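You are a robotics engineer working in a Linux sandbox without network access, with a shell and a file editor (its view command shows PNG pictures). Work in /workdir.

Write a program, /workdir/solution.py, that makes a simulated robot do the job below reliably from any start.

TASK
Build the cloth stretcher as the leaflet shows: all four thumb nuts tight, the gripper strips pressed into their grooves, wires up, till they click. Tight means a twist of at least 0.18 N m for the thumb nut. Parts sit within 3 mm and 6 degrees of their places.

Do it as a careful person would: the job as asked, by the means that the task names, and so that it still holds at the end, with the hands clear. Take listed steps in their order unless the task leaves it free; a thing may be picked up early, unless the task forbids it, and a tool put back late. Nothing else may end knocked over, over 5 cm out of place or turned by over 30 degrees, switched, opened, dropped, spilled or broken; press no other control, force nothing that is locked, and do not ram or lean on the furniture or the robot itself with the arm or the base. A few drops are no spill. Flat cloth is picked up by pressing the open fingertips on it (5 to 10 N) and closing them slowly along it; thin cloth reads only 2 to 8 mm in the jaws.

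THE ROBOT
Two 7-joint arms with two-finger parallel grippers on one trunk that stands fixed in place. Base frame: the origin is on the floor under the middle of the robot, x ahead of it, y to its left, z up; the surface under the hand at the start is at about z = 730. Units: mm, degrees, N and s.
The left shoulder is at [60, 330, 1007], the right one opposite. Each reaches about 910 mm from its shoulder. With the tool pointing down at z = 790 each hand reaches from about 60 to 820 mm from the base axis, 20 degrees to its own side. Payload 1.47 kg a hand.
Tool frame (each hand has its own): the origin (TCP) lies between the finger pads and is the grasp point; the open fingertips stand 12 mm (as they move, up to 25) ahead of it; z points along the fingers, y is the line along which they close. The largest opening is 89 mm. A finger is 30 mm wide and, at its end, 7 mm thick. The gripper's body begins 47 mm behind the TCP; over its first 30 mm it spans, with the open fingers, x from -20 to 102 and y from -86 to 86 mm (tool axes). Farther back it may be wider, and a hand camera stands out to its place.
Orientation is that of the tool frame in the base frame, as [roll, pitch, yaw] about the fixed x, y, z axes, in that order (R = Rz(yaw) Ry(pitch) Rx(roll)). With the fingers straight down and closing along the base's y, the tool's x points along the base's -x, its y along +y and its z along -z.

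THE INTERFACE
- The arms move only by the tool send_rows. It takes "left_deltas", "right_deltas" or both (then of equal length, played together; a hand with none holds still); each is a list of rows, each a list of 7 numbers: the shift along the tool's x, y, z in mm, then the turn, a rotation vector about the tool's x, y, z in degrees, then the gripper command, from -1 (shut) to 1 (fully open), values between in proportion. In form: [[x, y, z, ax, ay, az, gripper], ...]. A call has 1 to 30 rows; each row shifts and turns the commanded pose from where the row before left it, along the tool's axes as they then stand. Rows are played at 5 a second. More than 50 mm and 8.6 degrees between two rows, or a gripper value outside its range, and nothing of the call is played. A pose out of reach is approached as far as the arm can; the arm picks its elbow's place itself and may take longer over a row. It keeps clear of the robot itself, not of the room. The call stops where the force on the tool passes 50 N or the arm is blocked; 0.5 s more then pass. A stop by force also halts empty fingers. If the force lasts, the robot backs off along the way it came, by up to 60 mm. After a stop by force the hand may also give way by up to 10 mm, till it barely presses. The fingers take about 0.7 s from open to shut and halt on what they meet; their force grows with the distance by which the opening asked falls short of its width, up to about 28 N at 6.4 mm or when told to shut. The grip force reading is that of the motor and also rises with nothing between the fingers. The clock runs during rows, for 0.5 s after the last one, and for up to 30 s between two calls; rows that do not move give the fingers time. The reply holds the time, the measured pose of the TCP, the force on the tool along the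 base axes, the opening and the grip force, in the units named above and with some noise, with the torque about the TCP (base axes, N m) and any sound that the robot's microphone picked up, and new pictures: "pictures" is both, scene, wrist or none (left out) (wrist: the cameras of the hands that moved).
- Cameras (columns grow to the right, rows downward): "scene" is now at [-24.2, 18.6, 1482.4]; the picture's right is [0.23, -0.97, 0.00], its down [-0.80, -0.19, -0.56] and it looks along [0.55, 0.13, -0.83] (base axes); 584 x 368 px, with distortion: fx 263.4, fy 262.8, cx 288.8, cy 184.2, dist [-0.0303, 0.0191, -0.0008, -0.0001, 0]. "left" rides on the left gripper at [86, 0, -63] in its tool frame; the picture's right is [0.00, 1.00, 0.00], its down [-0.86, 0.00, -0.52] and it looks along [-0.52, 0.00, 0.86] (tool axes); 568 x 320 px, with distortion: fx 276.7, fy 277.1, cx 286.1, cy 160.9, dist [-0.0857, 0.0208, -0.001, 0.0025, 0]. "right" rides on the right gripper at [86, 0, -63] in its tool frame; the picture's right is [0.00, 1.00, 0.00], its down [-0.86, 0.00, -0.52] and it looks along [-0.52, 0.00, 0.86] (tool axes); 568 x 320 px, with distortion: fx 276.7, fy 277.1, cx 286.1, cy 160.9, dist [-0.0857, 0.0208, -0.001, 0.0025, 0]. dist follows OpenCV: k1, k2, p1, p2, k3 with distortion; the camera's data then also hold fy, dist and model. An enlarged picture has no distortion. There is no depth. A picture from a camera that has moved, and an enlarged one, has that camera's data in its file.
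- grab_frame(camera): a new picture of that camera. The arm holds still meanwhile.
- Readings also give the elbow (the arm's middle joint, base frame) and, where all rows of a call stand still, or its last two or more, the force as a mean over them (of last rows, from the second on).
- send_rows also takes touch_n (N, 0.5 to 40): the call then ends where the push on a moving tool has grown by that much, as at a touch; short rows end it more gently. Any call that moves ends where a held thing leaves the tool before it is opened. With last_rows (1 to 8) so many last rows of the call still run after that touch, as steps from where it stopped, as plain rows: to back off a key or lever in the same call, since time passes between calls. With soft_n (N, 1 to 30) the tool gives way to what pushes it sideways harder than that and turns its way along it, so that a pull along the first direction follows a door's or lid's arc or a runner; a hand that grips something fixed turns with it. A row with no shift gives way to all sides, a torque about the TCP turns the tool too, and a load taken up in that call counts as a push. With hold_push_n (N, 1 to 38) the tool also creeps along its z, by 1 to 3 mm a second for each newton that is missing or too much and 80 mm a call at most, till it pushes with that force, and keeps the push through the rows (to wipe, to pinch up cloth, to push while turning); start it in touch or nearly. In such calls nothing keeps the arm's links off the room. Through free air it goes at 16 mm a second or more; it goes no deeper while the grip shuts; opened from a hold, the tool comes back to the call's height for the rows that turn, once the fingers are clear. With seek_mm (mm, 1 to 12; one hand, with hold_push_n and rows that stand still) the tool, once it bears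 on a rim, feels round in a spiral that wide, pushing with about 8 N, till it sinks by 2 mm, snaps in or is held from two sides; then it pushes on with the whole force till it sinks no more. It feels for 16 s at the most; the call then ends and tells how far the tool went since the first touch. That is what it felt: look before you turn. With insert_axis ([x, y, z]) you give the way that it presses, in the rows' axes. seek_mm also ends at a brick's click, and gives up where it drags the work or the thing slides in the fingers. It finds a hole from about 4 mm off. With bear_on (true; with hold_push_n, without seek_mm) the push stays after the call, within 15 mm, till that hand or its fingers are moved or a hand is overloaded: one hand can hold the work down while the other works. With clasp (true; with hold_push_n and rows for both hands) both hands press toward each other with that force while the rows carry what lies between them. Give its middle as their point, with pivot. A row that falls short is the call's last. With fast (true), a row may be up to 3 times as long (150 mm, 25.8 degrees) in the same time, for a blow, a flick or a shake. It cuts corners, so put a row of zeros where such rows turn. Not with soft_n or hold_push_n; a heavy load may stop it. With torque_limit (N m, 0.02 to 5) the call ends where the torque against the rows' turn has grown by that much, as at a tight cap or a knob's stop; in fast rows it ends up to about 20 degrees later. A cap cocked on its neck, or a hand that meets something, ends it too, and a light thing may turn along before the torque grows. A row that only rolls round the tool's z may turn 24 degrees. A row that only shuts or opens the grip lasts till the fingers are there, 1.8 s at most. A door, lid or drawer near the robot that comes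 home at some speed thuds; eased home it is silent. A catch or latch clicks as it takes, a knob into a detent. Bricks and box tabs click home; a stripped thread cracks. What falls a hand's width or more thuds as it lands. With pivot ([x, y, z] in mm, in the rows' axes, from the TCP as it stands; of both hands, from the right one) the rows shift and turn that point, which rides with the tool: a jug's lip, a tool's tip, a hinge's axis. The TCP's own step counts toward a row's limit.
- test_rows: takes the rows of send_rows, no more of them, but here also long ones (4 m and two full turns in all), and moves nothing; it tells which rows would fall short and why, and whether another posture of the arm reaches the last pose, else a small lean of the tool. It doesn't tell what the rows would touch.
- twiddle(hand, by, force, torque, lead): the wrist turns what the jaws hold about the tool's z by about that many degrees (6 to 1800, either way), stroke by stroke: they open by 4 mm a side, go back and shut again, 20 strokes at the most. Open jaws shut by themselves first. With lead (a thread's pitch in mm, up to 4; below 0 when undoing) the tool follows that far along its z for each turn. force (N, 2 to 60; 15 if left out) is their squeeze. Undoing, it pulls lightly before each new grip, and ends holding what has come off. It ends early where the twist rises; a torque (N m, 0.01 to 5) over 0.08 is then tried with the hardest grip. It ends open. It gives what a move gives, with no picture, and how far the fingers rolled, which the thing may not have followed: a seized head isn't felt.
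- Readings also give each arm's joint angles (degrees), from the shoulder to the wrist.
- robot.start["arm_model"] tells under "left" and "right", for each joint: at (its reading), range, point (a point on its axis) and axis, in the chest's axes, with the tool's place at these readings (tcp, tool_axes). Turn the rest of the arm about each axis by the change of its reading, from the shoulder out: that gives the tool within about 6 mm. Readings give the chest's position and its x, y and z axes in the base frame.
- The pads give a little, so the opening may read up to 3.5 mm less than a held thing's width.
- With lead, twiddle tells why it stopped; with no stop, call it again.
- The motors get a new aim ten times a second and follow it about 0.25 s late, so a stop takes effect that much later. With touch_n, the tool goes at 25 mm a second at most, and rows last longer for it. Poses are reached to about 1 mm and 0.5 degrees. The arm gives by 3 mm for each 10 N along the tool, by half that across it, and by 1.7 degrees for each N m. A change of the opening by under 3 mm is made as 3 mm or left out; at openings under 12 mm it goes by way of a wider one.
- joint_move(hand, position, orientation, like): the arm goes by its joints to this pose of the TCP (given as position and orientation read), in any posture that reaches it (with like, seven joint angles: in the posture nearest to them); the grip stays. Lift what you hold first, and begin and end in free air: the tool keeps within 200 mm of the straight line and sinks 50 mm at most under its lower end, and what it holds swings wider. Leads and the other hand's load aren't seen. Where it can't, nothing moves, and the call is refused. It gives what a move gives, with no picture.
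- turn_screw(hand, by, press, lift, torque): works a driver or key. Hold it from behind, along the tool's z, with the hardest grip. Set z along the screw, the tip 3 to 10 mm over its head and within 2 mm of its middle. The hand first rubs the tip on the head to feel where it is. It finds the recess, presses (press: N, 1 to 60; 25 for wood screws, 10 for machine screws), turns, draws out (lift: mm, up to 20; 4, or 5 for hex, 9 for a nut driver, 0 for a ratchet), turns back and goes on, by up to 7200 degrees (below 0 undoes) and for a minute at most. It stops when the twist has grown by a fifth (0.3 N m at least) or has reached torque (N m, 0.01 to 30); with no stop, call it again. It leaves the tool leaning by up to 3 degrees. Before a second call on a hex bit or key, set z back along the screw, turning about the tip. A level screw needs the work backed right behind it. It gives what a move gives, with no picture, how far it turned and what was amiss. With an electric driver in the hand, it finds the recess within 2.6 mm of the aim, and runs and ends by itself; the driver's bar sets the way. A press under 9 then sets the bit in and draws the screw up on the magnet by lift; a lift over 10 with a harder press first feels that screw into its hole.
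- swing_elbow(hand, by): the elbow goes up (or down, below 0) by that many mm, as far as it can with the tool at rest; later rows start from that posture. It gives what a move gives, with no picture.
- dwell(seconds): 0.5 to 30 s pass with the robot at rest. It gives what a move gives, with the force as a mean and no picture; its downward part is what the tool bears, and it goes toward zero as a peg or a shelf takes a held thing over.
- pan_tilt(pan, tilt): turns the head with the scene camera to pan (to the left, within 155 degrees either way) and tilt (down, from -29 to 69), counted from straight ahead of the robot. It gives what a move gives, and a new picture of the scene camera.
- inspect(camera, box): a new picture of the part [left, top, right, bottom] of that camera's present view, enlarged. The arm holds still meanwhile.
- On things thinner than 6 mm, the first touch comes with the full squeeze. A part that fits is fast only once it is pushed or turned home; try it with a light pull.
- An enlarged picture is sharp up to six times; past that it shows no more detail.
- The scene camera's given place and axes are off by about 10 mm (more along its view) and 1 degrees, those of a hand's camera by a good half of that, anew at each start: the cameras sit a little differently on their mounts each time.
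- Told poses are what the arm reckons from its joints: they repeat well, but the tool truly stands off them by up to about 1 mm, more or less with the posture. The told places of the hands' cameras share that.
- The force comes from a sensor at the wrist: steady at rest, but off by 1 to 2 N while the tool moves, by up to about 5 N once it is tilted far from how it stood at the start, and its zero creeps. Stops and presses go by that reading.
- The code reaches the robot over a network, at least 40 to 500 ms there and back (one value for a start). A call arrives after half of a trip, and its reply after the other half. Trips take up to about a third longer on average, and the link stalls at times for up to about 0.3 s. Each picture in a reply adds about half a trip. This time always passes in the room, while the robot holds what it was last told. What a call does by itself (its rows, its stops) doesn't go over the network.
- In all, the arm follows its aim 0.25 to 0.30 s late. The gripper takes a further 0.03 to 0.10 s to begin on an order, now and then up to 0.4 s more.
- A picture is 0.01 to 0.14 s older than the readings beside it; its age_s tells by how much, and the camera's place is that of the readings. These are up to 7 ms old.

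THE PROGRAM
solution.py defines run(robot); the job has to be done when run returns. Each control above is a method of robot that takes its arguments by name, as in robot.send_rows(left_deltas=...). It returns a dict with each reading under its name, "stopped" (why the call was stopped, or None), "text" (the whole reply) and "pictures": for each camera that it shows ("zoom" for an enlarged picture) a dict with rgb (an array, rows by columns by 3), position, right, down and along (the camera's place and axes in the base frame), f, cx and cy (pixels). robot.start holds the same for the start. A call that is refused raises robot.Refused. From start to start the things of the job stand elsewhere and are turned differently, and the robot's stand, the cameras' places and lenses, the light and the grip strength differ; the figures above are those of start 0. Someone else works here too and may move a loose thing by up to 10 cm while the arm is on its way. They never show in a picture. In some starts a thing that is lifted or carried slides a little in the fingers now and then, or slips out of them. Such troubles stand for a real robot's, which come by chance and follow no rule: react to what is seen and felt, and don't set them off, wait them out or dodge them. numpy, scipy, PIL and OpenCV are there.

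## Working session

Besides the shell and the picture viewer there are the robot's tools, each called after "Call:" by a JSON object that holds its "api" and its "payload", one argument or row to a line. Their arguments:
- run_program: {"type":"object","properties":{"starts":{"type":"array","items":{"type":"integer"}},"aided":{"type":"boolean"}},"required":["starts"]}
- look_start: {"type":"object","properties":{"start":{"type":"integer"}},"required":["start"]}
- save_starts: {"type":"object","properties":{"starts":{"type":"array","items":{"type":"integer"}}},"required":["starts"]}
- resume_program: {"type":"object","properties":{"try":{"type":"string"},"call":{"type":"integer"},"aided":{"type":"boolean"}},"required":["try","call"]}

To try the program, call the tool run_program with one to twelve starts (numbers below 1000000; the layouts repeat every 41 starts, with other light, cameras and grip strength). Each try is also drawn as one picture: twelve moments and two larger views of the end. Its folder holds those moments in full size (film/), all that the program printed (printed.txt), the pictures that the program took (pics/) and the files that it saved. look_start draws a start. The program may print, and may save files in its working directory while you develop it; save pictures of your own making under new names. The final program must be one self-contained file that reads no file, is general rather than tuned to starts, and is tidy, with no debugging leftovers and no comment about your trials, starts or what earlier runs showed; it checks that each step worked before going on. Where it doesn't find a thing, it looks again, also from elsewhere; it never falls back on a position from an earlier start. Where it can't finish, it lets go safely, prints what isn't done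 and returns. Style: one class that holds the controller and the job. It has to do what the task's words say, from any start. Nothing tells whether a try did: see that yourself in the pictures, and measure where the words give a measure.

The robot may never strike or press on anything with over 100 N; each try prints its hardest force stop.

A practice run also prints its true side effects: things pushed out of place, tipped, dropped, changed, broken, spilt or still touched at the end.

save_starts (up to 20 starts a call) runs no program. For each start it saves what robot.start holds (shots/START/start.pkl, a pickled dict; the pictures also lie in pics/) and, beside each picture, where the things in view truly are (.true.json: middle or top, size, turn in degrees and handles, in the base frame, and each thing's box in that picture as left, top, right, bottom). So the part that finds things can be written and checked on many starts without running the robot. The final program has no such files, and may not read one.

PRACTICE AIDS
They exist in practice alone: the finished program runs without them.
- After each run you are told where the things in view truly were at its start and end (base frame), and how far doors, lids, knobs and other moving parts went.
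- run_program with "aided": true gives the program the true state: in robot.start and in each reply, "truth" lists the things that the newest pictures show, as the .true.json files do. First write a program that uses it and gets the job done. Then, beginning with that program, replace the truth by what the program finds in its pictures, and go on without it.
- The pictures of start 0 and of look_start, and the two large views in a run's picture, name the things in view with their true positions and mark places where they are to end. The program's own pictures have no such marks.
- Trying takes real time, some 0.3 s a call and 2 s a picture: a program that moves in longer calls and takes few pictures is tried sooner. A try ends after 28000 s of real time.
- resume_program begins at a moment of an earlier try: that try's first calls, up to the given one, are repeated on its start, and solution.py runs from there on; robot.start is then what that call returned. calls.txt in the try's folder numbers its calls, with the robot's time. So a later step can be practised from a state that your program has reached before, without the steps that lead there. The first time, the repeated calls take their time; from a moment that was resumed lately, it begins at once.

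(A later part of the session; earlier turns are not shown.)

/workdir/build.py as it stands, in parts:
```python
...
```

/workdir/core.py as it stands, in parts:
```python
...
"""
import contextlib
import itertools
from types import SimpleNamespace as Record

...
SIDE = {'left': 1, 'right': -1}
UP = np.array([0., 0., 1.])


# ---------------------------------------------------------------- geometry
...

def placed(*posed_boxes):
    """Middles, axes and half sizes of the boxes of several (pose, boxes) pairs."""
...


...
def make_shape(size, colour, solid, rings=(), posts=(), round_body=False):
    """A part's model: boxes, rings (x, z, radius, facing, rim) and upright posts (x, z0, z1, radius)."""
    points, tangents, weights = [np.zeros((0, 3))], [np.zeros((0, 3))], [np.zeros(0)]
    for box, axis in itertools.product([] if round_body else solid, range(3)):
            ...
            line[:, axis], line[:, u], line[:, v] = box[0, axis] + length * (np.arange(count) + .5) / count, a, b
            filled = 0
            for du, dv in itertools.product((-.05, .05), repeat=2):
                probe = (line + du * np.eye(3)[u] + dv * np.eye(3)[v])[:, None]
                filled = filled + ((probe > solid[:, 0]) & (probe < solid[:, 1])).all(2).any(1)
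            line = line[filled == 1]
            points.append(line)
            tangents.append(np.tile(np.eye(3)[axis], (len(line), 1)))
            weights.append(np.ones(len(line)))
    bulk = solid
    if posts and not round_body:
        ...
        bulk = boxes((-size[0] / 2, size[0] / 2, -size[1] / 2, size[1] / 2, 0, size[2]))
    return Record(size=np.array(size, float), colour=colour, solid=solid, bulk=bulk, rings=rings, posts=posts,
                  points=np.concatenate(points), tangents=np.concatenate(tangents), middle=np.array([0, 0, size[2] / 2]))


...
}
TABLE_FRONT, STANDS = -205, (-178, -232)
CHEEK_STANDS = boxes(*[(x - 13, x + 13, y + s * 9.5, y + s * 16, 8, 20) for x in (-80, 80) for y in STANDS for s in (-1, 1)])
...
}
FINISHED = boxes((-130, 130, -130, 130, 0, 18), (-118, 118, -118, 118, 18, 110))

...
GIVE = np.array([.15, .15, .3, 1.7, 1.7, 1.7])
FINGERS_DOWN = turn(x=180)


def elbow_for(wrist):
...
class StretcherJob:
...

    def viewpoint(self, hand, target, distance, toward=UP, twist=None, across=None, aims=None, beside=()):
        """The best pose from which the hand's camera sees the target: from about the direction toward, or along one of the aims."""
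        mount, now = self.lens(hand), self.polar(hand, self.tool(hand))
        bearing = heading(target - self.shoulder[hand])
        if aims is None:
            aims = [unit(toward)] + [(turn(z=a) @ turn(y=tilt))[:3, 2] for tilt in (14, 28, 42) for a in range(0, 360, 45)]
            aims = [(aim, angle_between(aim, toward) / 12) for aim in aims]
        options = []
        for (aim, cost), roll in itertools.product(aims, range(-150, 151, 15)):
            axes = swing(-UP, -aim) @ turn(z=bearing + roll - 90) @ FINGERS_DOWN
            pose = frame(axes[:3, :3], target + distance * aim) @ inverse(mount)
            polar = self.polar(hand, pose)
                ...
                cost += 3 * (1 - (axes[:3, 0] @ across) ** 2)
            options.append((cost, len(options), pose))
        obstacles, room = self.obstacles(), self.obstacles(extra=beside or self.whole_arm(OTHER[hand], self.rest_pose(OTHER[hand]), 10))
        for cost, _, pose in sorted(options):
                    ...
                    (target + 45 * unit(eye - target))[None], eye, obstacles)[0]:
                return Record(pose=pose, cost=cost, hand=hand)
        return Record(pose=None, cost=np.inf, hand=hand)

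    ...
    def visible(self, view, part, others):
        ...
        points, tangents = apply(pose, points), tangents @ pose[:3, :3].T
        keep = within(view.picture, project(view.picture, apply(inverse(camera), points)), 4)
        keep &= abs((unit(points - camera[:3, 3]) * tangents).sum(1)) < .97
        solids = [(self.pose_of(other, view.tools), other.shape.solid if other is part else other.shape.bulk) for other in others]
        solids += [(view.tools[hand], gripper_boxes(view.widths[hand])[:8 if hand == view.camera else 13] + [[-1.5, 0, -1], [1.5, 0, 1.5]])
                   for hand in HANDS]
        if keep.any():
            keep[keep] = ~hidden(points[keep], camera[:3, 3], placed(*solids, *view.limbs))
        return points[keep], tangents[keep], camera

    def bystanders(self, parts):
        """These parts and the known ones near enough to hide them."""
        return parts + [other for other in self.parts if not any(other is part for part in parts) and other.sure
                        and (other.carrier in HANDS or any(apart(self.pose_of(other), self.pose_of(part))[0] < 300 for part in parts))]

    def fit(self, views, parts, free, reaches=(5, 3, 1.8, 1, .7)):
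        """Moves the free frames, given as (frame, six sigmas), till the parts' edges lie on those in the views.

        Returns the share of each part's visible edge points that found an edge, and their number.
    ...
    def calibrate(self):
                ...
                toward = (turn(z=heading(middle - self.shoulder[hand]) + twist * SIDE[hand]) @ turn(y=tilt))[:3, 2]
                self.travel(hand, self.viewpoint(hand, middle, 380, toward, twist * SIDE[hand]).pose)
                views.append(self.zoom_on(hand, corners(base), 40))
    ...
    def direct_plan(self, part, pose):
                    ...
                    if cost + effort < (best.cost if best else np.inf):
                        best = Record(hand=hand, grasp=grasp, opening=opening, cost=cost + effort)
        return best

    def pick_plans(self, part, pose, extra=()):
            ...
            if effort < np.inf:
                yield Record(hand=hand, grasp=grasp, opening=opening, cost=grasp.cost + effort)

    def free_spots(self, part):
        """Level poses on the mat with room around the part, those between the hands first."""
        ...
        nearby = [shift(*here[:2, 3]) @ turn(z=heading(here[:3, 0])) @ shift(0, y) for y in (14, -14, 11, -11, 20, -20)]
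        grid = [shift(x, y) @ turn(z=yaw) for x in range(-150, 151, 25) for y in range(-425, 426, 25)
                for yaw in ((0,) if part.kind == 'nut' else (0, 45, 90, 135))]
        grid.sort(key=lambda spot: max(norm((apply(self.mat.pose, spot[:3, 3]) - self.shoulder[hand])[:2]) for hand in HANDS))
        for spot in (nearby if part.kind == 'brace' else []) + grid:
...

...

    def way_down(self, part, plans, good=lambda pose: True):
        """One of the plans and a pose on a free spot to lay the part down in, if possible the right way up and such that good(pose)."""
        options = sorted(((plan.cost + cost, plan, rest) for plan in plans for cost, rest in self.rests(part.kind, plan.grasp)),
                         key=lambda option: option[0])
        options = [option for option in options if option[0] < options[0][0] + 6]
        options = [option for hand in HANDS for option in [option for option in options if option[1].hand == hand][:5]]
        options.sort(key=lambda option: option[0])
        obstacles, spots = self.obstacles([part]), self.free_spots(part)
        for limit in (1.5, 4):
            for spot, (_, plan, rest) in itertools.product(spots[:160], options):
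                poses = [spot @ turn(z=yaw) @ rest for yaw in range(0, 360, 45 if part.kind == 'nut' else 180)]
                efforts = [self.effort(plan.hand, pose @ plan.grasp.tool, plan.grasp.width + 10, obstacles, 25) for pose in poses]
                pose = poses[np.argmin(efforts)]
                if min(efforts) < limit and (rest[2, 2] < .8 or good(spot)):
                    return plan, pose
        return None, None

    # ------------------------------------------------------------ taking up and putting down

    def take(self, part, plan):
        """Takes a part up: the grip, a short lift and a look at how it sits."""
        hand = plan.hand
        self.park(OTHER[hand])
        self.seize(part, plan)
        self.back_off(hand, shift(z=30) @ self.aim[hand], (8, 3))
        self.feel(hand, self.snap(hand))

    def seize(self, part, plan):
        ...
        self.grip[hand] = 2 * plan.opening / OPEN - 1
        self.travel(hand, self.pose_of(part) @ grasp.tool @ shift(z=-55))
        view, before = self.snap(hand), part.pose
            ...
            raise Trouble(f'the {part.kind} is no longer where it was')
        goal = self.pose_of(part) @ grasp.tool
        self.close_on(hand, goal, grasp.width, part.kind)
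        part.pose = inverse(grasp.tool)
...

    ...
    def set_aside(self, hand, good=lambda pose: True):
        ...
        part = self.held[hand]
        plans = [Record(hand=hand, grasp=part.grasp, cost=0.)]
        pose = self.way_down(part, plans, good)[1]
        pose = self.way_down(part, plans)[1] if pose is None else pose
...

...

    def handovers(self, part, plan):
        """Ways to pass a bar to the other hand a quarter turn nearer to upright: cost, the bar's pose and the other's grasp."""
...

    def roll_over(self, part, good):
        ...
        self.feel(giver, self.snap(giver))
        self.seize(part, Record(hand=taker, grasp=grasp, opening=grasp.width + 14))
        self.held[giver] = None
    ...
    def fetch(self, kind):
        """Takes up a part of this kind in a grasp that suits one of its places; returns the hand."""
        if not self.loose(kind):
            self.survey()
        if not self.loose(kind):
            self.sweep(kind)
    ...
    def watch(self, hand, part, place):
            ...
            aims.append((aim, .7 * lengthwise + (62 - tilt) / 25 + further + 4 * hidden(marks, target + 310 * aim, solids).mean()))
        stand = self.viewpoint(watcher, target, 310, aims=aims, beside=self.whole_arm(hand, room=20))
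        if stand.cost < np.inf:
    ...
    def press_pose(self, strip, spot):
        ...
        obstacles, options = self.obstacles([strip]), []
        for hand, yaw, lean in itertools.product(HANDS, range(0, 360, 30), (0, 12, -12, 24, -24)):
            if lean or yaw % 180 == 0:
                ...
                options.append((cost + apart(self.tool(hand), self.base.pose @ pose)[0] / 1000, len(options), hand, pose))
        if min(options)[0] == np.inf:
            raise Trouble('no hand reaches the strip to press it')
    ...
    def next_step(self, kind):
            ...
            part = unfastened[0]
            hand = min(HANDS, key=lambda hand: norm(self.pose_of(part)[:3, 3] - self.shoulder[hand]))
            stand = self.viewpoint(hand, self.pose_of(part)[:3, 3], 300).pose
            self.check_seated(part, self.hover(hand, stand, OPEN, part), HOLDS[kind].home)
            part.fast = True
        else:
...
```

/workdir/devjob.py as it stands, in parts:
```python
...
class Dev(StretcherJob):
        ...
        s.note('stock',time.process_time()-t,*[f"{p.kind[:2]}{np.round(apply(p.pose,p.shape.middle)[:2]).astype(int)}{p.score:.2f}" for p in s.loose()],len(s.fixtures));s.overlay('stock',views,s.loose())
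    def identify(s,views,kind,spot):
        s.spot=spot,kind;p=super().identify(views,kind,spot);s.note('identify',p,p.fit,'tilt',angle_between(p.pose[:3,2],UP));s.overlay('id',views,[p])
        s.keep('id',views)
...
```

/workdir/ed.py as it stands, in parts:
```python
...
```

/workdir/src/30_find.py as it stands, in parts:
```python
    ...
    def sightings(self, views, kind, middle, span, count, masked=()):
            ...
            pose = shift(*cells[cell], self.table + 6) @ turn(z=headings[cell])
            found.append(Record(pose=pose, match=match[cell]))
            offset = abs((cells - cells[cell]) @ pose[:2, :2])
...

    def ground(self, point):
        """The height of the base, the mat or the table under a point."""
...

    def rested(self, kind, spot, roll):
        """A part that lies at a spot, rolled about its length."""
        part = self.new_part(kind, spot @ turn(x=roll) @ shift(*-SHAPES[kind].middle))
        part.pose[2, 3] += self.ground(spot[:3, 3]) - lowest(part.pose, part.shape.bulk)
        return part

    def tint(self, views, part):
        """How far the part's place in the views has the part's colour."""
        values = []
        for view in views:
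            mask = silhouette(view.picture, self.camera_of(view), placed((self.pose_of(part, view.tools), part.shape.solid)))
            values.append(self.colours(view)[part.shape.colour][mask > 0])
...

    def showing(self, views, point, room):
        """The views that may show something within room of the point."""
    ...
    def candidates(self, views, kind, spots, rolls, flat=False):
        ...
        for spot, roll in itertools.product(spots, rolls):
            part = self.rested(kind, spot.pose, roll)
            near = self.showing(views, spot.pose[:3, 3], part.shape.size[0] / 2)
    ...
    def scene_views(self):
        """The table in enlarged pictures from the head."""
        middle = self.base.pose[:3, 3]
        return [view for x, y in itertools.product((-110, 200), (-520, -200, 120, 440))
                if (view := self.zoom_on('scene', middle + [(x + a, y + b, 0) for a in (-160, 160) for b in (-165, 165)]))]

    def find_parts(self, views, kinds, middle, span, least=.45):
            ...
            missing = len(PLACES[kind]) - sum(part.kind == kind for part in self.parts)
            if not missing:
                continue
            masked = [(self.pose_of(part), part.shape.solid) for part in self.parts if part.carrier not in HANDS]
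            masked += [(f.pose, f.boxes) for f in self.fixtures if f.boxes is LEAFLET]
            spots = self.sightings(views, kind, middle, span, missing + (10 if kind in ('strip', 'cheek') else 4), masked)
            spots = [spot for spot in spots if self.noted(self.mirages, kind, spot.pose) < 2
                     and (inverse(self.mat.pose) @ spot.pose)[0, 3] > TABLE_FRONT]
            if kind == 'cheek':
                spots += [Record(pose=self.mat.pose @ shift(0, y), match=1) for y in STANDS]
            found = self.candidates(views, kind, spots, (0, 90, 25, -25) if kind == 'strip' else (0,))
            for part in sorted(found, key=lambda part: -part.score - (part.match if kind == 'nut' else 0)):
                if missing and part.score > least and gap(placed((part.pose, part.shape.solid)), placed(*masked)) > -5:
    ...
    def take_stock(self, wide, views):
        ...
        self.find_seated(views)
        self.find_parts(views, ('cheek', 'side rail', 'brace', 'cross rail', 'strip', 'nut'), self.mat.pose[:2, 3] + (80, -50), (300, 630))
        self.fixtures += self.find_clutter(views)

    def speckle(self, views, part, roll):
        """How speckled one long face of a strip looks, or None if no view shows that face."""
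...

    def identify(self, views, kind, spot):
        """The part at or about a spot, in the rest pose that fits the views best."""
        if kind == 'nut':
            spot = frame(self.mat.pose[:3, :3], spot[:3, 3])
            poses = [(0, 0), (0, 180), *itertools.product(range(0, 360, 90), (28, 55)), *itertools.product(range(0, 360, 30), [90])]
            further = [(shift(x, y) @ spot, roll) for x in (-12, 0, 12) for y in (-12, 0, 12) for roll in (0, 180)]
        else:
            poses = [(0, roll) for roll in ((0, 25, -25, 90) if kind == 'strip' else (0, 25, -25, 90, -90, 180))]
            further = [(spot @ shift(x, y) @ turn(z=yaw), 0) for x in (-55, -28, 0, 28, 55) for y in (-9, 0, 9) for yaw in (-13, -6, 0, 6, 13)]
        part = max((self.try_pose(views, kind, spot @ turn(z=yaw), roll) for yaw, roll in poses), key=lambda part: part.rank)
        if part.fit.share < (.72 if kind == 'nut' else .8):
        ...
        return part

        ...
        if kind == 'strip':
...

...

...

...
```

View /tmp/a.png

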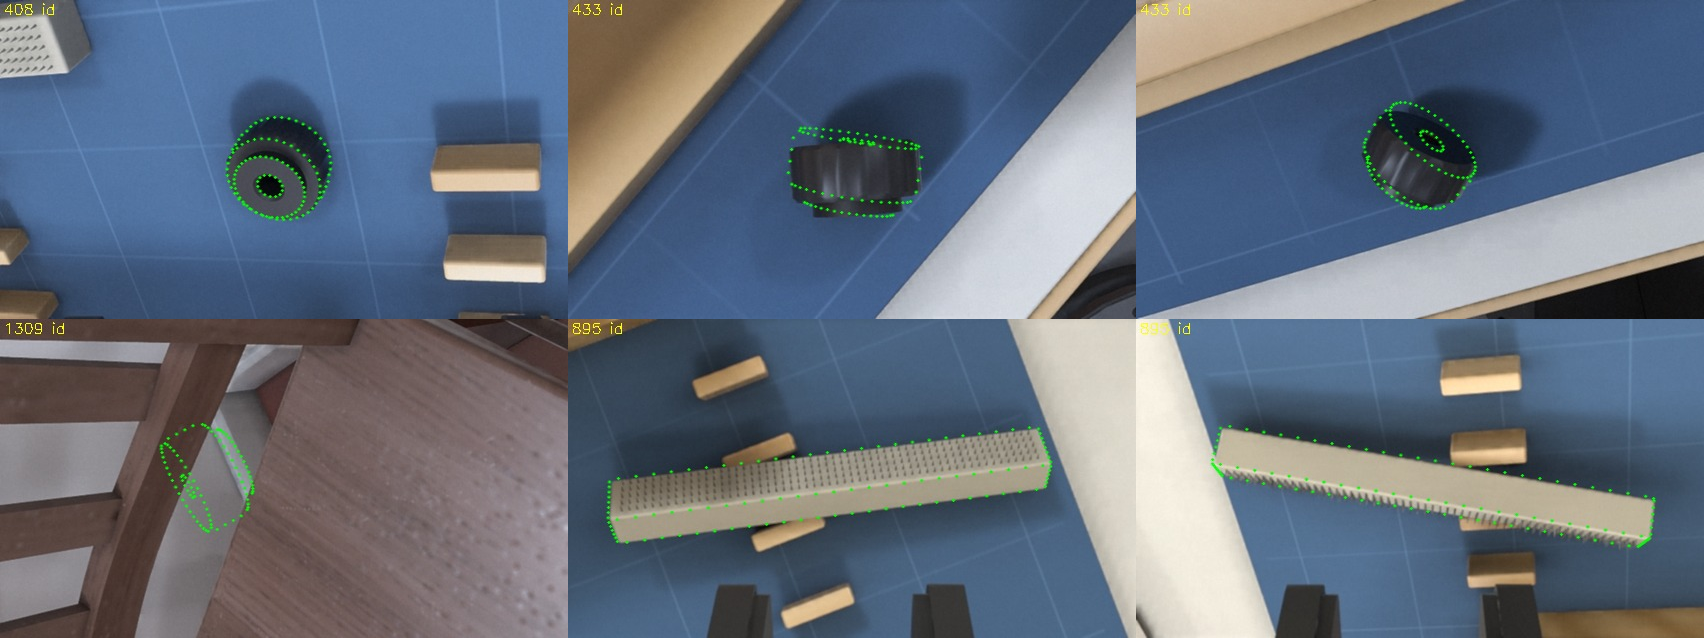

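```bash
cd /workdir && cat > e6.py <<'E'
from ed import *
# ---- filling points, tint with occlusion
sub(H,"""    return Record(size=np.array(size, float), colour=colour, solid=solid, bulk=bulk, rings=rings, posts=posts,
""","""    filling = np.random.default_rng(0).uniform(solid.min((0, 1)), solid.max((0, 1)), (250, 3))
    return Record(size=np.array(size, float), colour=colour, solid=solid, bulk=bulk, rings=rings, posts=posts, filling=filling[inside(filling, solid)],
""")
sub(H,"""            filled = 0
            for du, dv in itertools.product((-.05, .05), repeat=2):
                probe = (line + du * np.eye(3)[u] + dv * np.eye(3)[v])[:, None]
                filled = filled + ((probe > solid[:, 0]) & (probe < solid[:, 1])).all(2).any(1)
            line = line[filled == 1]
""","""            line = line[sum(inside(line + du * np.eye(3)[u] + dv * np.eye(3)[v], solid) for du in (-.05, .05) for dv in (-.05, .05)) == 1]
""")
sub(H,"            weights.append(np.ones(len(line)))\n","")
sub(H,"points, tangents, weights = [np.zeros((0, 3))], [np.zeros((0, 3))], [np.zeros(0)]","points, tangents = [np.zeros((0, 3))], [np.zeros((0, 3))]")
sub(H,"def placed(*posed_boxes):","""def inside(points, spans):
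    return ((points[:, None] > spans[:, 0]) & (points[:, None] < spans[:, 1])).all(2).any(1)


def placed(*posed_boxes):""")
sub(H,"TABLE_FRONT, STANDS = -205, (-178, -232)","TABLE_TOP, STANDS = boxes((-205, 400, -900, 590, -50, 200)), (-178, -232)")
cut(S,"        keep = within(view.picture, project(view.picture, apply(inverse(camera), points)), 4)","    def bystanders","""        solids = [(self.pose_of(other, view.tools), other.shape.solid if other is part else other.shape.bulk) for other in others]
        keep = self.in_sight(view, camera, points, solids) & (abs((unit(points - camera[:3, 3]) * tangents).sum(1)) < .97)
        return points[keep], tangents[keep], camera

    @staticmethod
    def in_sight(view, camera, points, solids):
        \"\"\"Which points show in the view, past these solids and the arms.\"\"\"
        keep = within(view.picture, project(view.picture, apply(inverse(camera), points)), 4)
        hands = [(view.tools[hand], gripper_boxes(view.widths[hand])[:8 if hand == view.camera else 13] + [[-1.5, 0, -1], [1.5, 0, 1.5]])
                 for hand in HANDS]
        if keep.any():
            keep[keep] = ~hidden(points[keep], camera[:3, 3], placed(*solids, *hands, *view.limbs))
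        return keep

""")
cut(F,"        values = []\n        for view in views:\n            mask = silhouette","    def showing","""        values, others = [], self.bystanders([part])[1:]
        for view in views:
            camera, points = self.camera_of(view), apply(self.pose_of(part, view.tools), part.shape.filling)
            colour = sample(self.colours(view)[part.shape.colour], project(view.picture, apply(inverse(camera), points[None])))[0]
            values += list(colour[self.in_sight(view, camera, points, [(self.pose_of(other, view.tools), other.shape.solid) for other in others])])
        return float(np.clip(values, 0, 1).mean()) if values else 0.

""")
# ---- triangulation
sub(F,"    def ground(self, point):","""    def votes(self, views, kind, points):
        \"\"\"From how many stands a patch of this kind's colour and size, and of no known part, shows at each point.\"\"\"
        shape, stands = SHAPES[kind], {}
        alike = [(self.pose_of(part), part.shape.bulk + [[-1], [1]]) for part in self.parts if part.shape.colour == shape.colour]
        for view in views:
            camera = self.camera_of(view)
            local = apply(inverse(camera), points)
            pixels, scale = project(view.picture, local), view.picture['f'] / max(np.median(local[..., 2]), 150)
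            hands = [(view.tools[hand], gripper_boxes(view.widths[hand]) + [[-5], [5]]) for hand in HANDS]
            colour = self.colours(view)[shape.colour].clip(0, 1) * (1 - silhouette(view.picture, camera, placed(*hands, *alike)))
            small, large = (cv2.morphologyEx(colour, cv2.MORPH_OPEN, np.ones((int(size * scale) | 1,) * 2)) for size in (7, 1.6 * shape.size[1:].max()))
            vote = sample(cv2.GaussianBlur(small - large, (0, 0), 4 * scale), pixels) * within(view.picture, pixels)
            stands[id(view.station)] = np.maximum(stands.get(id(view.station), 0), vote)
        return sum(stands.values())

    def triangulate(self, views, kind, middle, span, count):
        \"\"\"Likely poses of a kind of part at any height and slope, from views from several stands.\"\"\"
        if len({id(view.station) for view in views}) < 2:
            return []
        half, chance, found = (kind != 'nut') * (SHAPES[kind].size[0] / 2 - 4), np.random.default_rng(0), []
        cells = np.dstack(np.meshgrid(*[np.arange(c - s, c + s, 4.) for c, s in zip(middle, span)], 0)).reshape(-1, 3)
        cells = np.add.outer(self.table + np.arange(6, 140, 4), np.zeros_like(cells)) * UP + cells
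        votes = self.votes(views, kind, cells).ravel()
        likely = cells.reshape(-1, 3)[np.argsort(-votes)[:1500]]
        middles, others = likely[chance.integers(len(likely), size=(2, 20000))]
        ways = unit(others - middles + 1e-3)
        middles += ways * chance.uniform(-.5, .5, (len(ways), 1)) * half
        lines = middles[:, None] + np.linspace(-half, half, 16)[:, None] * ways[:, None]
        match = self.votes(views, kind, lines).mean(1)
        while len(found) < count and match.max() > .5:
            best = match.argmax()
            pose = shift(*middles[best]) @ turn(z=heading(ways[best])) @ turn(y=-np.degrees(np.arcsin(ways[best, 2])) * (half > 0))
            found.append(Record(pose=pose, match=min(match[best] / 3, 1), aloft=True))
            match[np.linalg.norm(lines - lines[best], axis=2).max(1).clip(0, np.linalg.norm(lines - lines[best, ::-1], axis=2).max(1)) < 25] = 0
        return found

    def ground(self, point):""")
cut(F,"    def rested(self, kind, spot, roll):","    def tint(",'''    def rested(self, kind, spot, roll):
        """A part at a spot, rolled about its length; on the ground unless the spot is aloft."""
        part = self.new_part(kind, spot.pose @ turn(x=roll) @ shift(*-SHAPES[kind].middle))
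        if not spot.aloft:
            part.pose[2, 3] += self.ground(spot.pose[:3, 3]) - lowest(part.pose, part.shape.bulk)
        return part

''')
sub(F,"self.rested(kind, spot.pose, roll)","self.rested(kind, spot, roll)")
sub(F,"found.append(Record(pose=pose, match=match[cell]))","found.append(Spot(pose, match[cell]))")
sub(F,"found.append(Record(pose=pose, match=min(match[best] / 3, 1), aloft=True))","found.append(Spot(pose, min(match[best] / 3, 1), aloft=True))")
sub(F,"Record(pose=self.mat.pose @ shift(0, y), match=1)","Spot(self.mat.pose @ shift(0, y))")
sub(H,"import contextlib\nimport itertools\n","import collections\nimport contextlib\nimport itertools\n")
sub(H,"UP = np.array([0., 0., 1.])\n","UP = np.array([0., 0., 1.])\nSpot = collections.namedtuple('Spot', 'pose match aloft', defaults=(1., False))\n")
cut(F,"            spots = [spot for spot in spots if self.noted(self.mirages","            for part in sorted(found","""            spots += [Spot(self.mat.pose @ shift(0, y)) for y in STANDS if kind == 'cheek']
            found = self.candidates(views, kind, spots, (0, 90, 25, -25) if kind == 'strip' else (0,))
            found += [self.identify(views, kind, spot) for spot in self.triangulate(views, kind, middle, span, missing + 2)]
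            found = [part for part in found if self.noted(self.mirages, kind, part.pose) < 2
                     and inside(apply(inverse(self.mat.pose) @ part.pose, [part.shape.middle]), TABLE_TOP)]
""")
cut(F,"    def identify(self, views, kind, spot):","        sunk = -gap",'''    def identify(self, views, kind, spot):
        """The part at a spot, in the rest pose that fits the views best."""
        if kind == 'nut':
            spot = spot._replace(pose=frame(self.mat.pose[:3, :3], spot.pose[:3, 3]))
            poses = [(0, 0), (0, 180), *itertools.product(range(0, 360, 90), (28, 55)), *itertools.product(range(0, 360, 30), [90])]
        else:
            poses = [(0, roll) for roll in ((0, 30, -30, 90) if kind == 'strip' else (0, 30, -30, 90, -90, 180))]
        return self.best_try(views, kind, [(spot._replace(pose=spot.pose @ turn(z=yaw)), roll) for yaw, roll in poses])

    def best_try(self, views, kind, guesses):
        return max((self.try_pose(views, kind, *guess) for guess in guesses), key=lambda part: part.rank)

    def pin_down(self, views, rough):
        """The part at or about a rough pose, on the ground or on other things."""
        def level_spot(part):
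            return shift(*apply(part.pose, part.shape.middle)) @ turn(z=heading(part.pose[:3, 0]))

        kind, spot = rough.kind, level_spot(rough)
        part = self.identify(views, kind, Spot(spot))
        if part.fit.share < (.72 if kind == 'nut' else .8) or part.tint < .6:
            if kind == 'nut':
                further = [(Spot(shift(x, y) @ spot), roll) for x in (-12, 0, 12) for y in (-12, 0, 12) for roll in (0, 180)]
            else:
                further = [(Spot(spot @ shift(x, y) @ turn(z=yaw)), 0)
                           for x in (-55, -28, 0, 28, 55) for y in (-9, 0, 9) for yaw in (-13, -6, 0, 6, 13)]
            lead = self.best_try(views, kind, further)
            spots = [Spot(level_spot(lead)), Spot(rough.pose @ shift(*rough.shape.middle), aloft=True)]
            spots += self.triangulate(views, kind, spot[:2, 3], [rough.shape.size[0] / 2 + 50] * 2, 2)
            flat = self.best_try(views, kind, [(Spot(level_spot(lead) @ shift(0, y)), roll, True) for y in np.arange(-6, 7, 1.5) for roll in (0, 90)])
            part = max(part, lead, flat, *[self.identify(views, kind, spot) for spot in spots], key=lambda part: part.rank)
        sigma = (2, 2, .7, .05, .05, 2) if self.level(part) else (2, 2, 2, 4, 4, 2)
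        part.fit = self.fit(views, [part], [(part, sigma), *self.stations(views)], (1.5, 1, .7, .7))[0]
        return part

    def try_pose(self, views, kind, spot, roll, flat=False):
        """A part fitted from this spot and roll, with its rank among such tries. A strip's wires tell its upper side."""
        part = self.candidates(views, kind, [spot], [roll], flat)[0]
''')
sub(F,"part = self.identify(views, kind, shift(*middle) @ turn(z=heading(along)))","part = self.pin_down(views, rough)")
cut(F,"    def sweep(self, kind):","    def loose(",'''    def unseen(self):
        """The kinds of which not all parts are accounted for."""
        return [kind for kind in SEARCH_ORDER if sum(part.kind == kind for part in self.parts) < len(PLACES[kind])]

    def sweep(self):
        """Looks for missing parts with the hand cameras, from above and aslant: about the stretcher first, then all over the table."""
        stations = [apply(self.mat.pose, (x, y, 0)) for y in (-320, 300, -30, -600, 520) for x in (-110, 170)]
        for middle in [self.base.pose[:3, 3] + 40 * UP] + stations:
            views = []
            for toward in ((0, 0, 1), (0, .7, 1), (-.7, 0, 1), (0, -.7, 1)) if self.unseen() else ():
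                stand = min((self.viewpoint(hand, middle, 400, np.array(toward), across=self.mat.pose[:3, 1]) for hand in HANDS),
                            key=lambda stand: stand.cost)
                if stand.cost < np.inf:
                    self.park(OTHER[stand.hand])
                    self.travel(stand.hand, stand.pose, optional=True)
                    views += [self.snap(stand.hand)] if views else self.tiles(stand.hand)
            if views:
                self.find_parts(views, self.unseen(), middle[:2], (230, 260))

''')
sub(F,"self.find_parts(views, ('cheek', 'side rail', 'brace', 'cross rail', 'strip', 'nut'), self.mat","self.find_parts(views, self.unseen(), self.mat")
sub(F,"""            if not missing:
                continue
""","")
sub(F,"        self.fixtures += self.find_clutter(views)\n","        self.fixtures += self.find_clutter(views)\n        self.sweep()\n")
sub(H,"FINISHED = boxes","SEARCH_ORDER = 'cheek', 'side rail', 'cross rail', 'brace', 'strip', 'nut'\nFINISHED = boxes")
sub(F,"""        middle = self.base.pose[:3, 3]
        return [view for x, y in itertools.product((-110, 200), (-520, -200, 120, 440))
                if (view := self.zoom_on('scene', middle + [(x + a, y + b, 0) for a in (-160, 160) for b in (-165, 165)]))]""",
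"""        middle, station = self.base.pose[:3, 3], Record(pose=np.eye(4), kind='error')
        return [view for x, y in itertools.product((-110, 200), (-520, -200, 120, 440))
                if (view := self.zoom_on('scene', middle + [(x + a, y + b, 0) for a in (-160, 160) for b in (-165, 165)], station=station))]""")
sub(F,"if spots and spots[0].match > .6:","if spots and spots[0].match > .5:")
sub(B,"""        if not self.loose(kind):
            self.sweep(kind)
""","")
# examine: views that are not hidden
sub(S,"aims=None, beside=()):","aims=None, beside=(), part=None):")
sub(S,"""            aims = [(aim, angle_between(aim, toward) / 12) for aim in aims]
""","""            aims = [(aim, angle_between(aim, toward) / 12) for aim in aims]
        if part:
            marks, solids = apply(part.pose, part.shape.filling[:30]), self.obstacles(self.loose())
            aims = [(aim, cost + 6 * hidden(marks, target + distance * aim, solids).mean()) for aim, cost in aims]
""")
cut(S,"        obstacles, room = self.obstacles(), self","                return Record(pose=pose, cost=cost","""        room = self.obstacles(extra=beside or self.whole_arm(OTHER[hand], self.rest_pose(OTHER[hand]), 10))
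        for cost, _, pose in sorted(options):
            if cost < np.inf and self.clearance(hand, pose, room) > 25:
""")
sub(S,"or along one of the aims.\"\"\"","or along one of the aims.\n\n        If a part is given, stands from which the stretcher hides it cost more.\n        \"\"\"")
sub(F,"self.viewpoint(hand, middle, distance, across=across) for hand","self.viewpoint(hand, middle, distance, across=across, part=rough) for hand")
cut(F,"        sides = (0, 90, 180, 270) if kind","            self.travel(hand, stand.pose)\n            views.append(self.zoom_on(hand, corners(rough)","""        first = unit((above.pose @ self.lens(hand))[:3, 3] - middle) if above.cost < np.inf else UP
        slants = [unit(UP + .8 * apply(turn(z=side), along)) for side in ((0, 90, 180, 270) if kind == 'nut' else (90, 270))]
        aslant = [self.viewpoint(hand, middle, distance, slant, across=across, part=rough) for slant in slants]
        aslant = min(aslant, key=lambda stand: stand.cost if stand.cost == np.inf else
                     stand.cost + 5 * ramp(angle_between((stand.pose @ self.lens(hand))[:3, 3] - middle, first), 25, 0))
        for stand in above, aslant:
""")
E
python3 e6.py && python3 build.py && sed -i 's/def identify(s,views,kind,spot):/def pin_down(s,views,rough):/; s/s.spot=spot,kind;p=super().identify(views,kind,spot)/s.rough=rough;p=super().pin_down(views,rough)/' devjob.py && grep -n "def examine" -A26 src/30_find.py
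```

```text
402:    def examine(self, rough, again=True):
403-        """Looks closely at a loose part from above and aslant, again if it turns up elsewhere; returns it as it truly lies."""
404-        kind, middle, along = rough.kind, apply(rough.pose, rough.shape.middle), rough.pose[:3, 0]
405-        distance, across = (200, None) if kind == 'nut' else (280, along)
406-        above = min((self.viewpoint(hand, middle, distance, across=across, part=rough) for hand in HANDS), key=lambda stand: stand.cost)
407-        hand, views = above.hand, []
408-        self.park(OTHER[hand])
409-        first = unit((above.pose @ self.lens(hand))[:3, 3] - middle) if above.cost < np.inf else UP
410-        slants = [unit(UP + .8 * apply(turn(z=side), along)) for side in ((0, 90, 180, 270) if kind == 'nut' else (90, 270))]
411-        aslant = [self.viewpoint(hand, middle, distance, slant, across=across, part=rough) for slant in slants]
412-        aslant = min(aslant, key=lambda stand: stand.cost if stand.cost == np.inf else
413-                     stand.cost + 5 * ramp(angle_between((stand.pose @ self.lens(hand))[:3, 3] - middle, first), 25, 0))
414-        for stand in above, aslant:
415-            self.travel(hand, stand.pose)
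416-            views.append(self.zoom_on(hand, corners(rough), 20 if (again and rough.score > .8) or kind == 'nut' else 60))
417-        self.parts = [part for part in self.parts if part is not rough]
418-        part = self.pin_down(views, rough)
419-        if part.fit.share < .55 or part.tint < .35 or part.fit.count < 40:
420-            self.mirages.append((kind, middle))
421-            raise Trouble(f'no {kind} lies where one was seen')
422-        part.sure = True
423-        self.parts.append(part)
424-        return self.examine(part, False) if again and norm(apply(part.pose, part.shape.middle) - middle) > 15 else part
```

```bash
cd /workdir && cat > e7.py <<'E'
from ed import *
sub(H,"FINGERS_DOWN = turn(x=180)\n","FINGERS_DOWN = turn(x=180)\nSIGHT_LINES = [UP] + [(turn(z=bearing) @ turn(y=tilt))[:3, 2] for tilt in (14, 28, 42) for bearing in range(0, 360, 45)]\n")
cut(S,"    def viewpoint(self, hand","        options = []\n        for (aim, cost), roll",'''    @staticmethod
    def about(toward):
        """Directions to look from, each with a cost for straying from this one."""
        return [(aim, angle_between(aim, toward) / 12) for aim in (unit(toward), *SIGHT_LINES)]

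    def viewpoint(self, hand, target, distance, aims, twist=None, across=None, beside=()):
        """The best pose from which the hand's camera sees the target, from one of the aims (direction, cost)."""
        mount, now = self.lens(hand), self.polar(hand, self.tool(hand))
        bearing = heading(target - self.shoulder[hand])
''')
sub(S,"options.append((cost, len(options), pose))","options.append((cost, len(options), pose, aim))")
sub(S,"for cost, _, pose in sorted(options):","for cost, _, pose, aim in sorted(options):")
sub(S,"return Record(pose=pose, cost=cost, hand=hand)","return Record(pose=pose, cost=cost, hand=hand, aim=aim)")
sub(S,"return Record(pose=None, cost=np.inf, hand=hand)","""return Record(pose=None, cost=np.inf, hand=hand, aim=UP)

    def best_viewpoint(self, *wishes, **options):
        return min((self.viewpoint(hand, *wishes, **options) for hand in HANDS), key=lambda stand: stand.cost)""")
sub(F,"self.viewpoint(hand, middle, 380, toward, twist","self.viewpoint(hand, middle, 380, self.about(toward), twist")
cut(F,"                stand = min((self.viewpoint(hand, middle, 400","                if stand.cost < np.inf:","""                stand = self.best_viewpoint(middle, 400, self.about(np.array(toward)), across=self.mat.pose[:3, 1])
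""")
sub(B,"self.viewpoint(watcher, target, 310, aims=aims,","self.viewpoint(watcher, target, 310, aims,")
cut(R,"            hand = min(HANDS, key=lambda hand: norm(self.pose_of(part)","            part.fast = True","""            stand = self.best_viewpoint(self.pose_of(part)[:3, 3], 300, self.about(UP))
            self.check_seated(part, self.hover(stand.hand, stand.pose, OPEN, part), HOLDS[kind].home)
""")
cut(F,"        above = min((self.viewpoint(hand, middle, distance","        self.parts = [part for part in self.parts if part is not rough]","""        marks, solids = apply(rough.pose, rough.shape.filling[:30]), self.obstacles(self.loose())
        aims = [(aim, 6 * hidden(marks, middle + distance * aim, solids).mean()) for aim in apply(turn(z=heading(along)), SIGHT_LINES)]
        above = self.best_viewpoint(middle, distance, [(aim, cost + angle_between(aim, UP) / 12) for aim, cost in aims], across=across)
        parallax = [norm(aim - above.aim if kind == 'nut' else np.cross(aim - above.aim, along)) for aim, _ in aims]
        aims = [(aim, cost + 4 * ramp(step, .65, 0)) for (aim, cost), step in zip(aims, parallax)]
        hand, views = above.hand, []
        self.park(OTHER[hand])
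        for stand in above, self.viewpoint(hand, middle, distance, aims, across=across):
            self.travel(hand, stand.pose)
            views.append(self.zoom_on(hand, corners(rough), 20 if (again and rough.score > .8) or kind == 'nut' else 60))
""")
cut(F,"        cells = np.dstack(np.meshgrid(*[np.arange(c - s, c + s, 4.)","        middles, others","""        x, y = (np.arange(c - s, c + s, 4.) for c, s in zip(middle, span))
        cells = np.stack(np.meshgrid(x, y, self.table + np.arange(6, 140, 4)), -1).reshape(len(y), -1, 3)
        likely = cells.reshape(-1, 3)[np.argsort(-self.votes(views, kind, cells).ravel())[:1500]]
""")
cut(F,"            match[np.linalg.norm(lines - lines[best]","        return found\n\n    def ground","""            match[np.linalg.norm(middles - middles[best], axis=1) < 25 + half / 2] = 0
""")
# ---- plans
sub(P,"Record(hand=hand, grasp=grasp, opening=opening, cost=cost + effort)","Plan(hand, grasp, opening, cost + effort)")
sub(P,"yield Record(hand=hand, grasp=grasp, opening=opening, cost=grasp.cost + effort)","yield Plan(hand, grasp, opening, grasp.cost + effort)")
sub(P,"[Record(hand=hand, grasp=part.grasp, cost=0.)]","[Plan(hand, part.grasp)]")
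sub(P,"Record(hand=taker, grasp=grasp, opening=grasp.width + 14)","Plan(taker, grasp, grasp.width + 14)")
sub(H,"defaults=(1., False))\n","defaults=(1., False))\nPlan = collections.namedtuple('Plan', 'hand grasp opening cost askew', defaults=(0., 0., np.eye(4)))\n")
sub(P,"    def free_spots(self, part):",'''    def loose_plans(self, part):
        """Ways to take a bar with the jaws level and askew to it, so that it falls into line as they close."""
        obstacles, body = self.obstacles([part]), placed((part.pose, part.shape.bulk))
        roll = wrap(np.degrees(np.arctan2(part.pose[2, 1], part.pose[2, 2])), 90)
        level = part.pose @ shift(*part.shape.middle) @ turn(x=-roll) @ shift(*-part.shape.middle)
        for grasp, skew, hand in itertools.product(self.grasps(part.kind, level), (0, 15, -15, 30, -30), HANDS):
            pivot = apply(level @ grasp.tool, (0, 0, fingertip(grasp.width)))
            pose = shift(*pivot) @ turn(z=skew) @ shift(*-pivot) @ level
            tool = pose @ grasp.tool
            if self.strain(hand, tool) < np.inf and gap(placed((shift(z=9) @ pose, part.shape.bulk)), obstacles, 1) > 0:
                openings = (width for width in np.arange(grasp.width + 10, OPEN, 6)
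                            if gap(placed((tool @ shift(z=9), gripper_boxes(width)[:2])), body, 5) > 3)
                opening = next(openings, None)
                if opening and (effort := self.effort(hand, tool, opening, obstacles)) < np.inf:
                    yield Plan(hand, grasp, opening, grasp.cost + effort + abs(skew) / 20, inverse(part.pose) @ pose)

    def free_spots(self, part):''')
sub(P,"""        grid = [shift(x, y) @ turn(z=yaw) for x in range(-150, 151, 25) for y in range(-425, 426, 25)
                for yaw in ((0,) if part.kind == 'nut' else (0, 45, 90, 135))]
""","""        depth, yaws = (100, (0,)) if part.kind == 'nut' else (150, (0, 45, 90, 135))
        grid = [shift(x, y) @ turn(z=yaw) for x in range(-depth, depth + 1, 25) for y in range(-425, 426, 25) for yaw in yaws]
""")
cut(P,"    def way_down(self, part, plans","    # ------------------------------------------------------------ taking up",'''    def way_down(self, part, plans, good=lambda pose: True):
        """One of the plans and a pose on a free spot to lay the part down in: upright and such that good(pose), or handy to turn further."""
        def turning_grasps(rest):
            return [grasp for grasp in self.grasps(part.kind, rest) if part.kind != 'nut'
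                    or any(turned[2, 2] > rest[2, 2] + .5 for _, turned in self.rests(part.kind, grasp))][:12]

        options = sorted(((plan.cost + cost, plan, rest) for plan in plans for cost, rest in self.rests(part.kind, plan.grasp)),
                         key=lambda option: option[0])
        options = [option for option in options if option[0] < options[0][0] + 6]
        options = [option for hand in HANDS for option in [option for option in options if option[1].hand == hand][:5]]
        options = [(plan, rest, turning_grasps(rest) if rest[2, 2] < .8 else None) for _, plan, rest in sorted(options, key=lambda option: option[0])]
        obstacles, spots = self.obstacles([part]), self.free_spots(part)
        good_spot = functools.cache(lambda k: good(spots[k]))
        for limit, k, (plan, rest, grasps) in itertools.product((1.5, 4), range(min(len(spots), 160)), options):
            poses = [spots[k] @ turn(z=yaw) @ rest for yaw in range(0, 360, 45 if part.kind == 'nut' else 180)]
            efforts = [self.effort(plan.hand, pose @ plan.grasp.tool, plan.grasp.width + 10, obstacles, 25) for pose in poses]
            for effort, pose in sorted(zip(efforts, poses), key=lambda option: option[0]):
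                if effort < limit and (good_spot(k) if grasps is None else any(
                        self.pick_effort(hand, pose, grasp, obstacles)[0] < limit for grasp in grasps for hand in HANDS)):
                    return plan, pose
        return None, None

''')
sub(H,"import itertools\n","import functools\nimport itertools\n")
sub(P,"""        self.seize(part, plan)
        self.back_off(hand, shift(z=30) @ self.aim[hand], (8, 3))
        self.feel(hand, self.snap(hand))
""","""        part.origin = part.pose @ plan.askew
        self.seize(part, plan)
        self.lift(hand)
        self.feel(hand, self.snap(hand))

    def lift(self, hand):
        \"\"\"Lifts the held part straight up; if something is over it, first back along the fingers or along its length.\"\"\"
        def room(step):
            path = [step / 2 + 4 * UP] + [step + height * UP for height in (4, 20, 40, 60, 80)]
            return min(-1, *[self.clearance(hand, shift(*point) @ start, obstacles) for point in path])

        start, obstacles, along = self.aim[hand], self.obstacles(), self.pose_of(self.held[hand])[:3, 0]
        step = max(0 * UP, -55 * start[:3, 2], *[distance * along for distance in (25, -25, 50, -50)], key=room)
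        if step.any():
            self.line(hand, shift(*step + 4 * UP) @ start, (5, 3), touch_n=15)
        self.back_off(hand, shift(z=30) @ self.aim[hand], (8, 3))
""")
sub(P,"self.travel(hand, self.pose_of(part) @ grasp.tool @ shift(z=-55))","self.travel(hand, self.pose_of(part) @ plan.askew @ grasp.tool @ shift(z=-55))")
sub(P,"goal = self.pose_of(part) @ grasp.tool\n","goal = self.pose_of(part) @ plan.askew @ grasp.tool\n")
cut(P,"        pose = self.way_down(part, plans, good)[1]","    def handovers",'''        poses = self.way_down(part, plans, good)[1], self.way_down(part, plans)[1], part.origin
        self.put_down(hand, next(pose for pose in poses if pose is not None))

    def move_aside(self, part, good):
        """Lays a part down anew, the right way up or nearer to that, and such that good(pose); tells whether there was a way."""
        if part.kind != 'nut' and part.pose[2, 2] < .5 and self.roll_over(part, good):
            return True
        plans = list(self.pick_plans(part, part.pose))
        if part.kind != 'nut' and all(plan.cost > 4 for plan in plans):
            plans += itertools.islice(self.loose_plans(part), 40)
        plan, pose = self.way_down(part, plans, good)
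        if plan:
            self.take(part, plan)
            self.put_down(plan.hand, pose)
        return plan is not None or (not plans and self.drag(part))

    def fingertip_poses(self, point):
        """Poses that set the shut fingertips down on a point, each with a cost."""
        for yaw, lean in itertools.product(range(0, 360, 30), (0, 12, -12, 24, -24, 40, -40)):
            yield abs(lean) / 12, point @ turn(z=yaw) @ turn(y=lean) @ FINGERS_DOWN @ shift(-13 * np.sign(lean), 0, -fingertip(0))

    def drag(self, part):
        """Draws a part that cannot be gripped into the open, with the shut fingertips on its top; tells whether there was a way."""
        obstacles, middle = self.obstacles([part]), apply(part.pose, part.shape.middle)
        top = shift(*middle) @ shift(z=(abs(part.pose[2, 1:3]) @ part.shape.size[1:]) / 2) @ turn(z=heading(part.pose[:3, 0]))
        now, options = gap(placed((part.pose, part.shape.bulk)), obstacles), []
        for distance, angle in itertools.product((20, 40, 70), range(0, 360, 45)):
            step = distance * (top @ turn(z=angle))[:3, 0]
            way = [placed((shift(*share * step + 2 * UP) @ part.pose, part.shape.bulk)) for share in (.25, .5, .75, 1)]
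            if min(gap(body, obstacles) for body in way) > min(now, 0) - 1 and self.ground(middle + 2 * step) > self.table:
                plans = itertools.islice(self.pick_plans(part, shift(*step) @ part.pose), 4)
                options.append((min((plan.cost for plan in plans), default=20) + distance / 40, len(options), step))
        for _, _, step in sorted(options):
            presses = [(cost + sum(self.effort(hand, shift(*share * step) @ pose, 0, obstacles) for share in (0, .5, 1)), hand, pose)
                       for cost, pose in self.fingertip_poses(top) for hand in HANDS]
            cost, hand, pose = min(presses, key=lambda press: press[0])
            if cost < np.inf:
                break
        else:
            return False
        self.park(OTHER[hand])
        self.grip[hand] = -1.
        self.travel(hand, pose @ shift(z=-50))
        self.line(hand, shift(z=6) @ pose)
        self.line(hand, shift(z=-8) @ pose, (2, 2), touch_n=4)
        before = self.tool(hand)
        self.line(hand, shift(*step) @ self.aim[hand], (4, 2), touch_n=14)
        part.pose, part.sure = shift(*(self.tool(hand) - before)[:2, 3]) @ part.pose, False
        self.back_off(hand, shift(z=6) @ self.aim[hand] @ shift(z=-45))
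        return True

''')
cut(N,"        for hand, yaw, lean in itertools.product(HANDS, range(0, 360, 30)","        if min(options)[0] == np.inf","""        for hand, (cost, pose) in itertools.product(HANDS, self.fingertip_poses(strip.place @ shift(spot, 0, 16))):
            cost += self.effort(hand, self.base.pose @ pose, 0, obstacles, 30) + angle_between(abs(pose[:3, 1]), abs(strip.place[:3, 1])) / 90
            options.append((cost + apart(self.tool(hand), self.base.pose @ pose)[0] / 1000, len(options), hand, pose))
""")
E
python3 e7.py && python3 build.py && cat > t20.py <<'E'
"""plans for awkward parts"""
from ol import *
def show(j,p):
    t=time.process_time();pl=list(j.pick_plans(p,p.pose));t1=time.process_time()
    lp=list(itertools.islice(j.loose_plans(p),40)) if p.kind!='nut' else [];t2=time.process_time()
    b=min(lp,key=lambda x:x.cost,default=None)
    print(p.kind,p6(p.pose),'plain',len(pl),'%.1f'%min([x.cost for x in pl],default=99),'loose',len(lp),b and (b.hand,round(b.cost,1),b.opening,p6(b.askew)[3:],p6(b.grasp.tool)),'%.1f %.1f'%(t1-t,t2-t1))
for d in ['027_start5','028_start10','028_start3','028_start6','027_start9','027_start8','028_start19']:
    for f in sorted(glob.glob(f'runs/{d}/st/*aside.pkl')+glob.glob(f'runs/{d}/st/*add.pkl')):
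        j,_=load(f)
        hard=[p for p in j.loose() if p.sure and p.kind!='nut' and min((x.cost for x in itertools.islice(j.pick_plans(p,p.pose),20)),default=99)>3.5]
        if hard:
            print(f)
            for p in hard: show(j,p)
            break
E
python3 t20.py
```

```text
runs/027_start5/st/0219_aside.pkl
cross rail [869.07 381.31 733.32   4.7    2.79 119.27] plain 0 99.0 loose 40 ('left', np.float64(5.0), np.float64(82.0), array([-2.73,  1.04, 29.96]), array([  14.2 ,   -0.  ,   31.95,   -0.  , -144.  ,   -0.  ])) 0.2 0.4
runs/028_start10/st/0184_aside.pkl
cross rail [646.16 368.37 737.22  -0.     0.01  89.94] plain 39 5.2 loose 40 ('left', np.float64(4.1), np.float64(46.0), array([-0.,  0., -0.]), array([-60.02,  -0.  ,  35.95, 179.01,  -0.  ,  18.82])) 0.5 1.1
runs/027_start8/st/0538_add.pkl
strip [ 210.9  -221.33  730.11   -0.     -0.     88.09] plain 0 99.0 loose 39 ('left', np.float64(4.2), np.float64(50.0), array([ 0., -0., 30.]), array([ -5.18,  -0.  ,  34.67,   0.  , 168.  ,   0.  ])) 0.3 1.2
runs/028_start19/st/0895_aside.pkl
strip [ 750.67 -222.25  747.07   11.28   52.95  159.19] plain 0 99.0 loose 40 ('right', np.float64(0.9), np.float64(32.0), array([-37.22,  -0.  ,   0.  ]), array([   5.18,   -0.  ,   34.67,   -0.  , -168.  ,   -0.  ])) 0.2 0.1
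```

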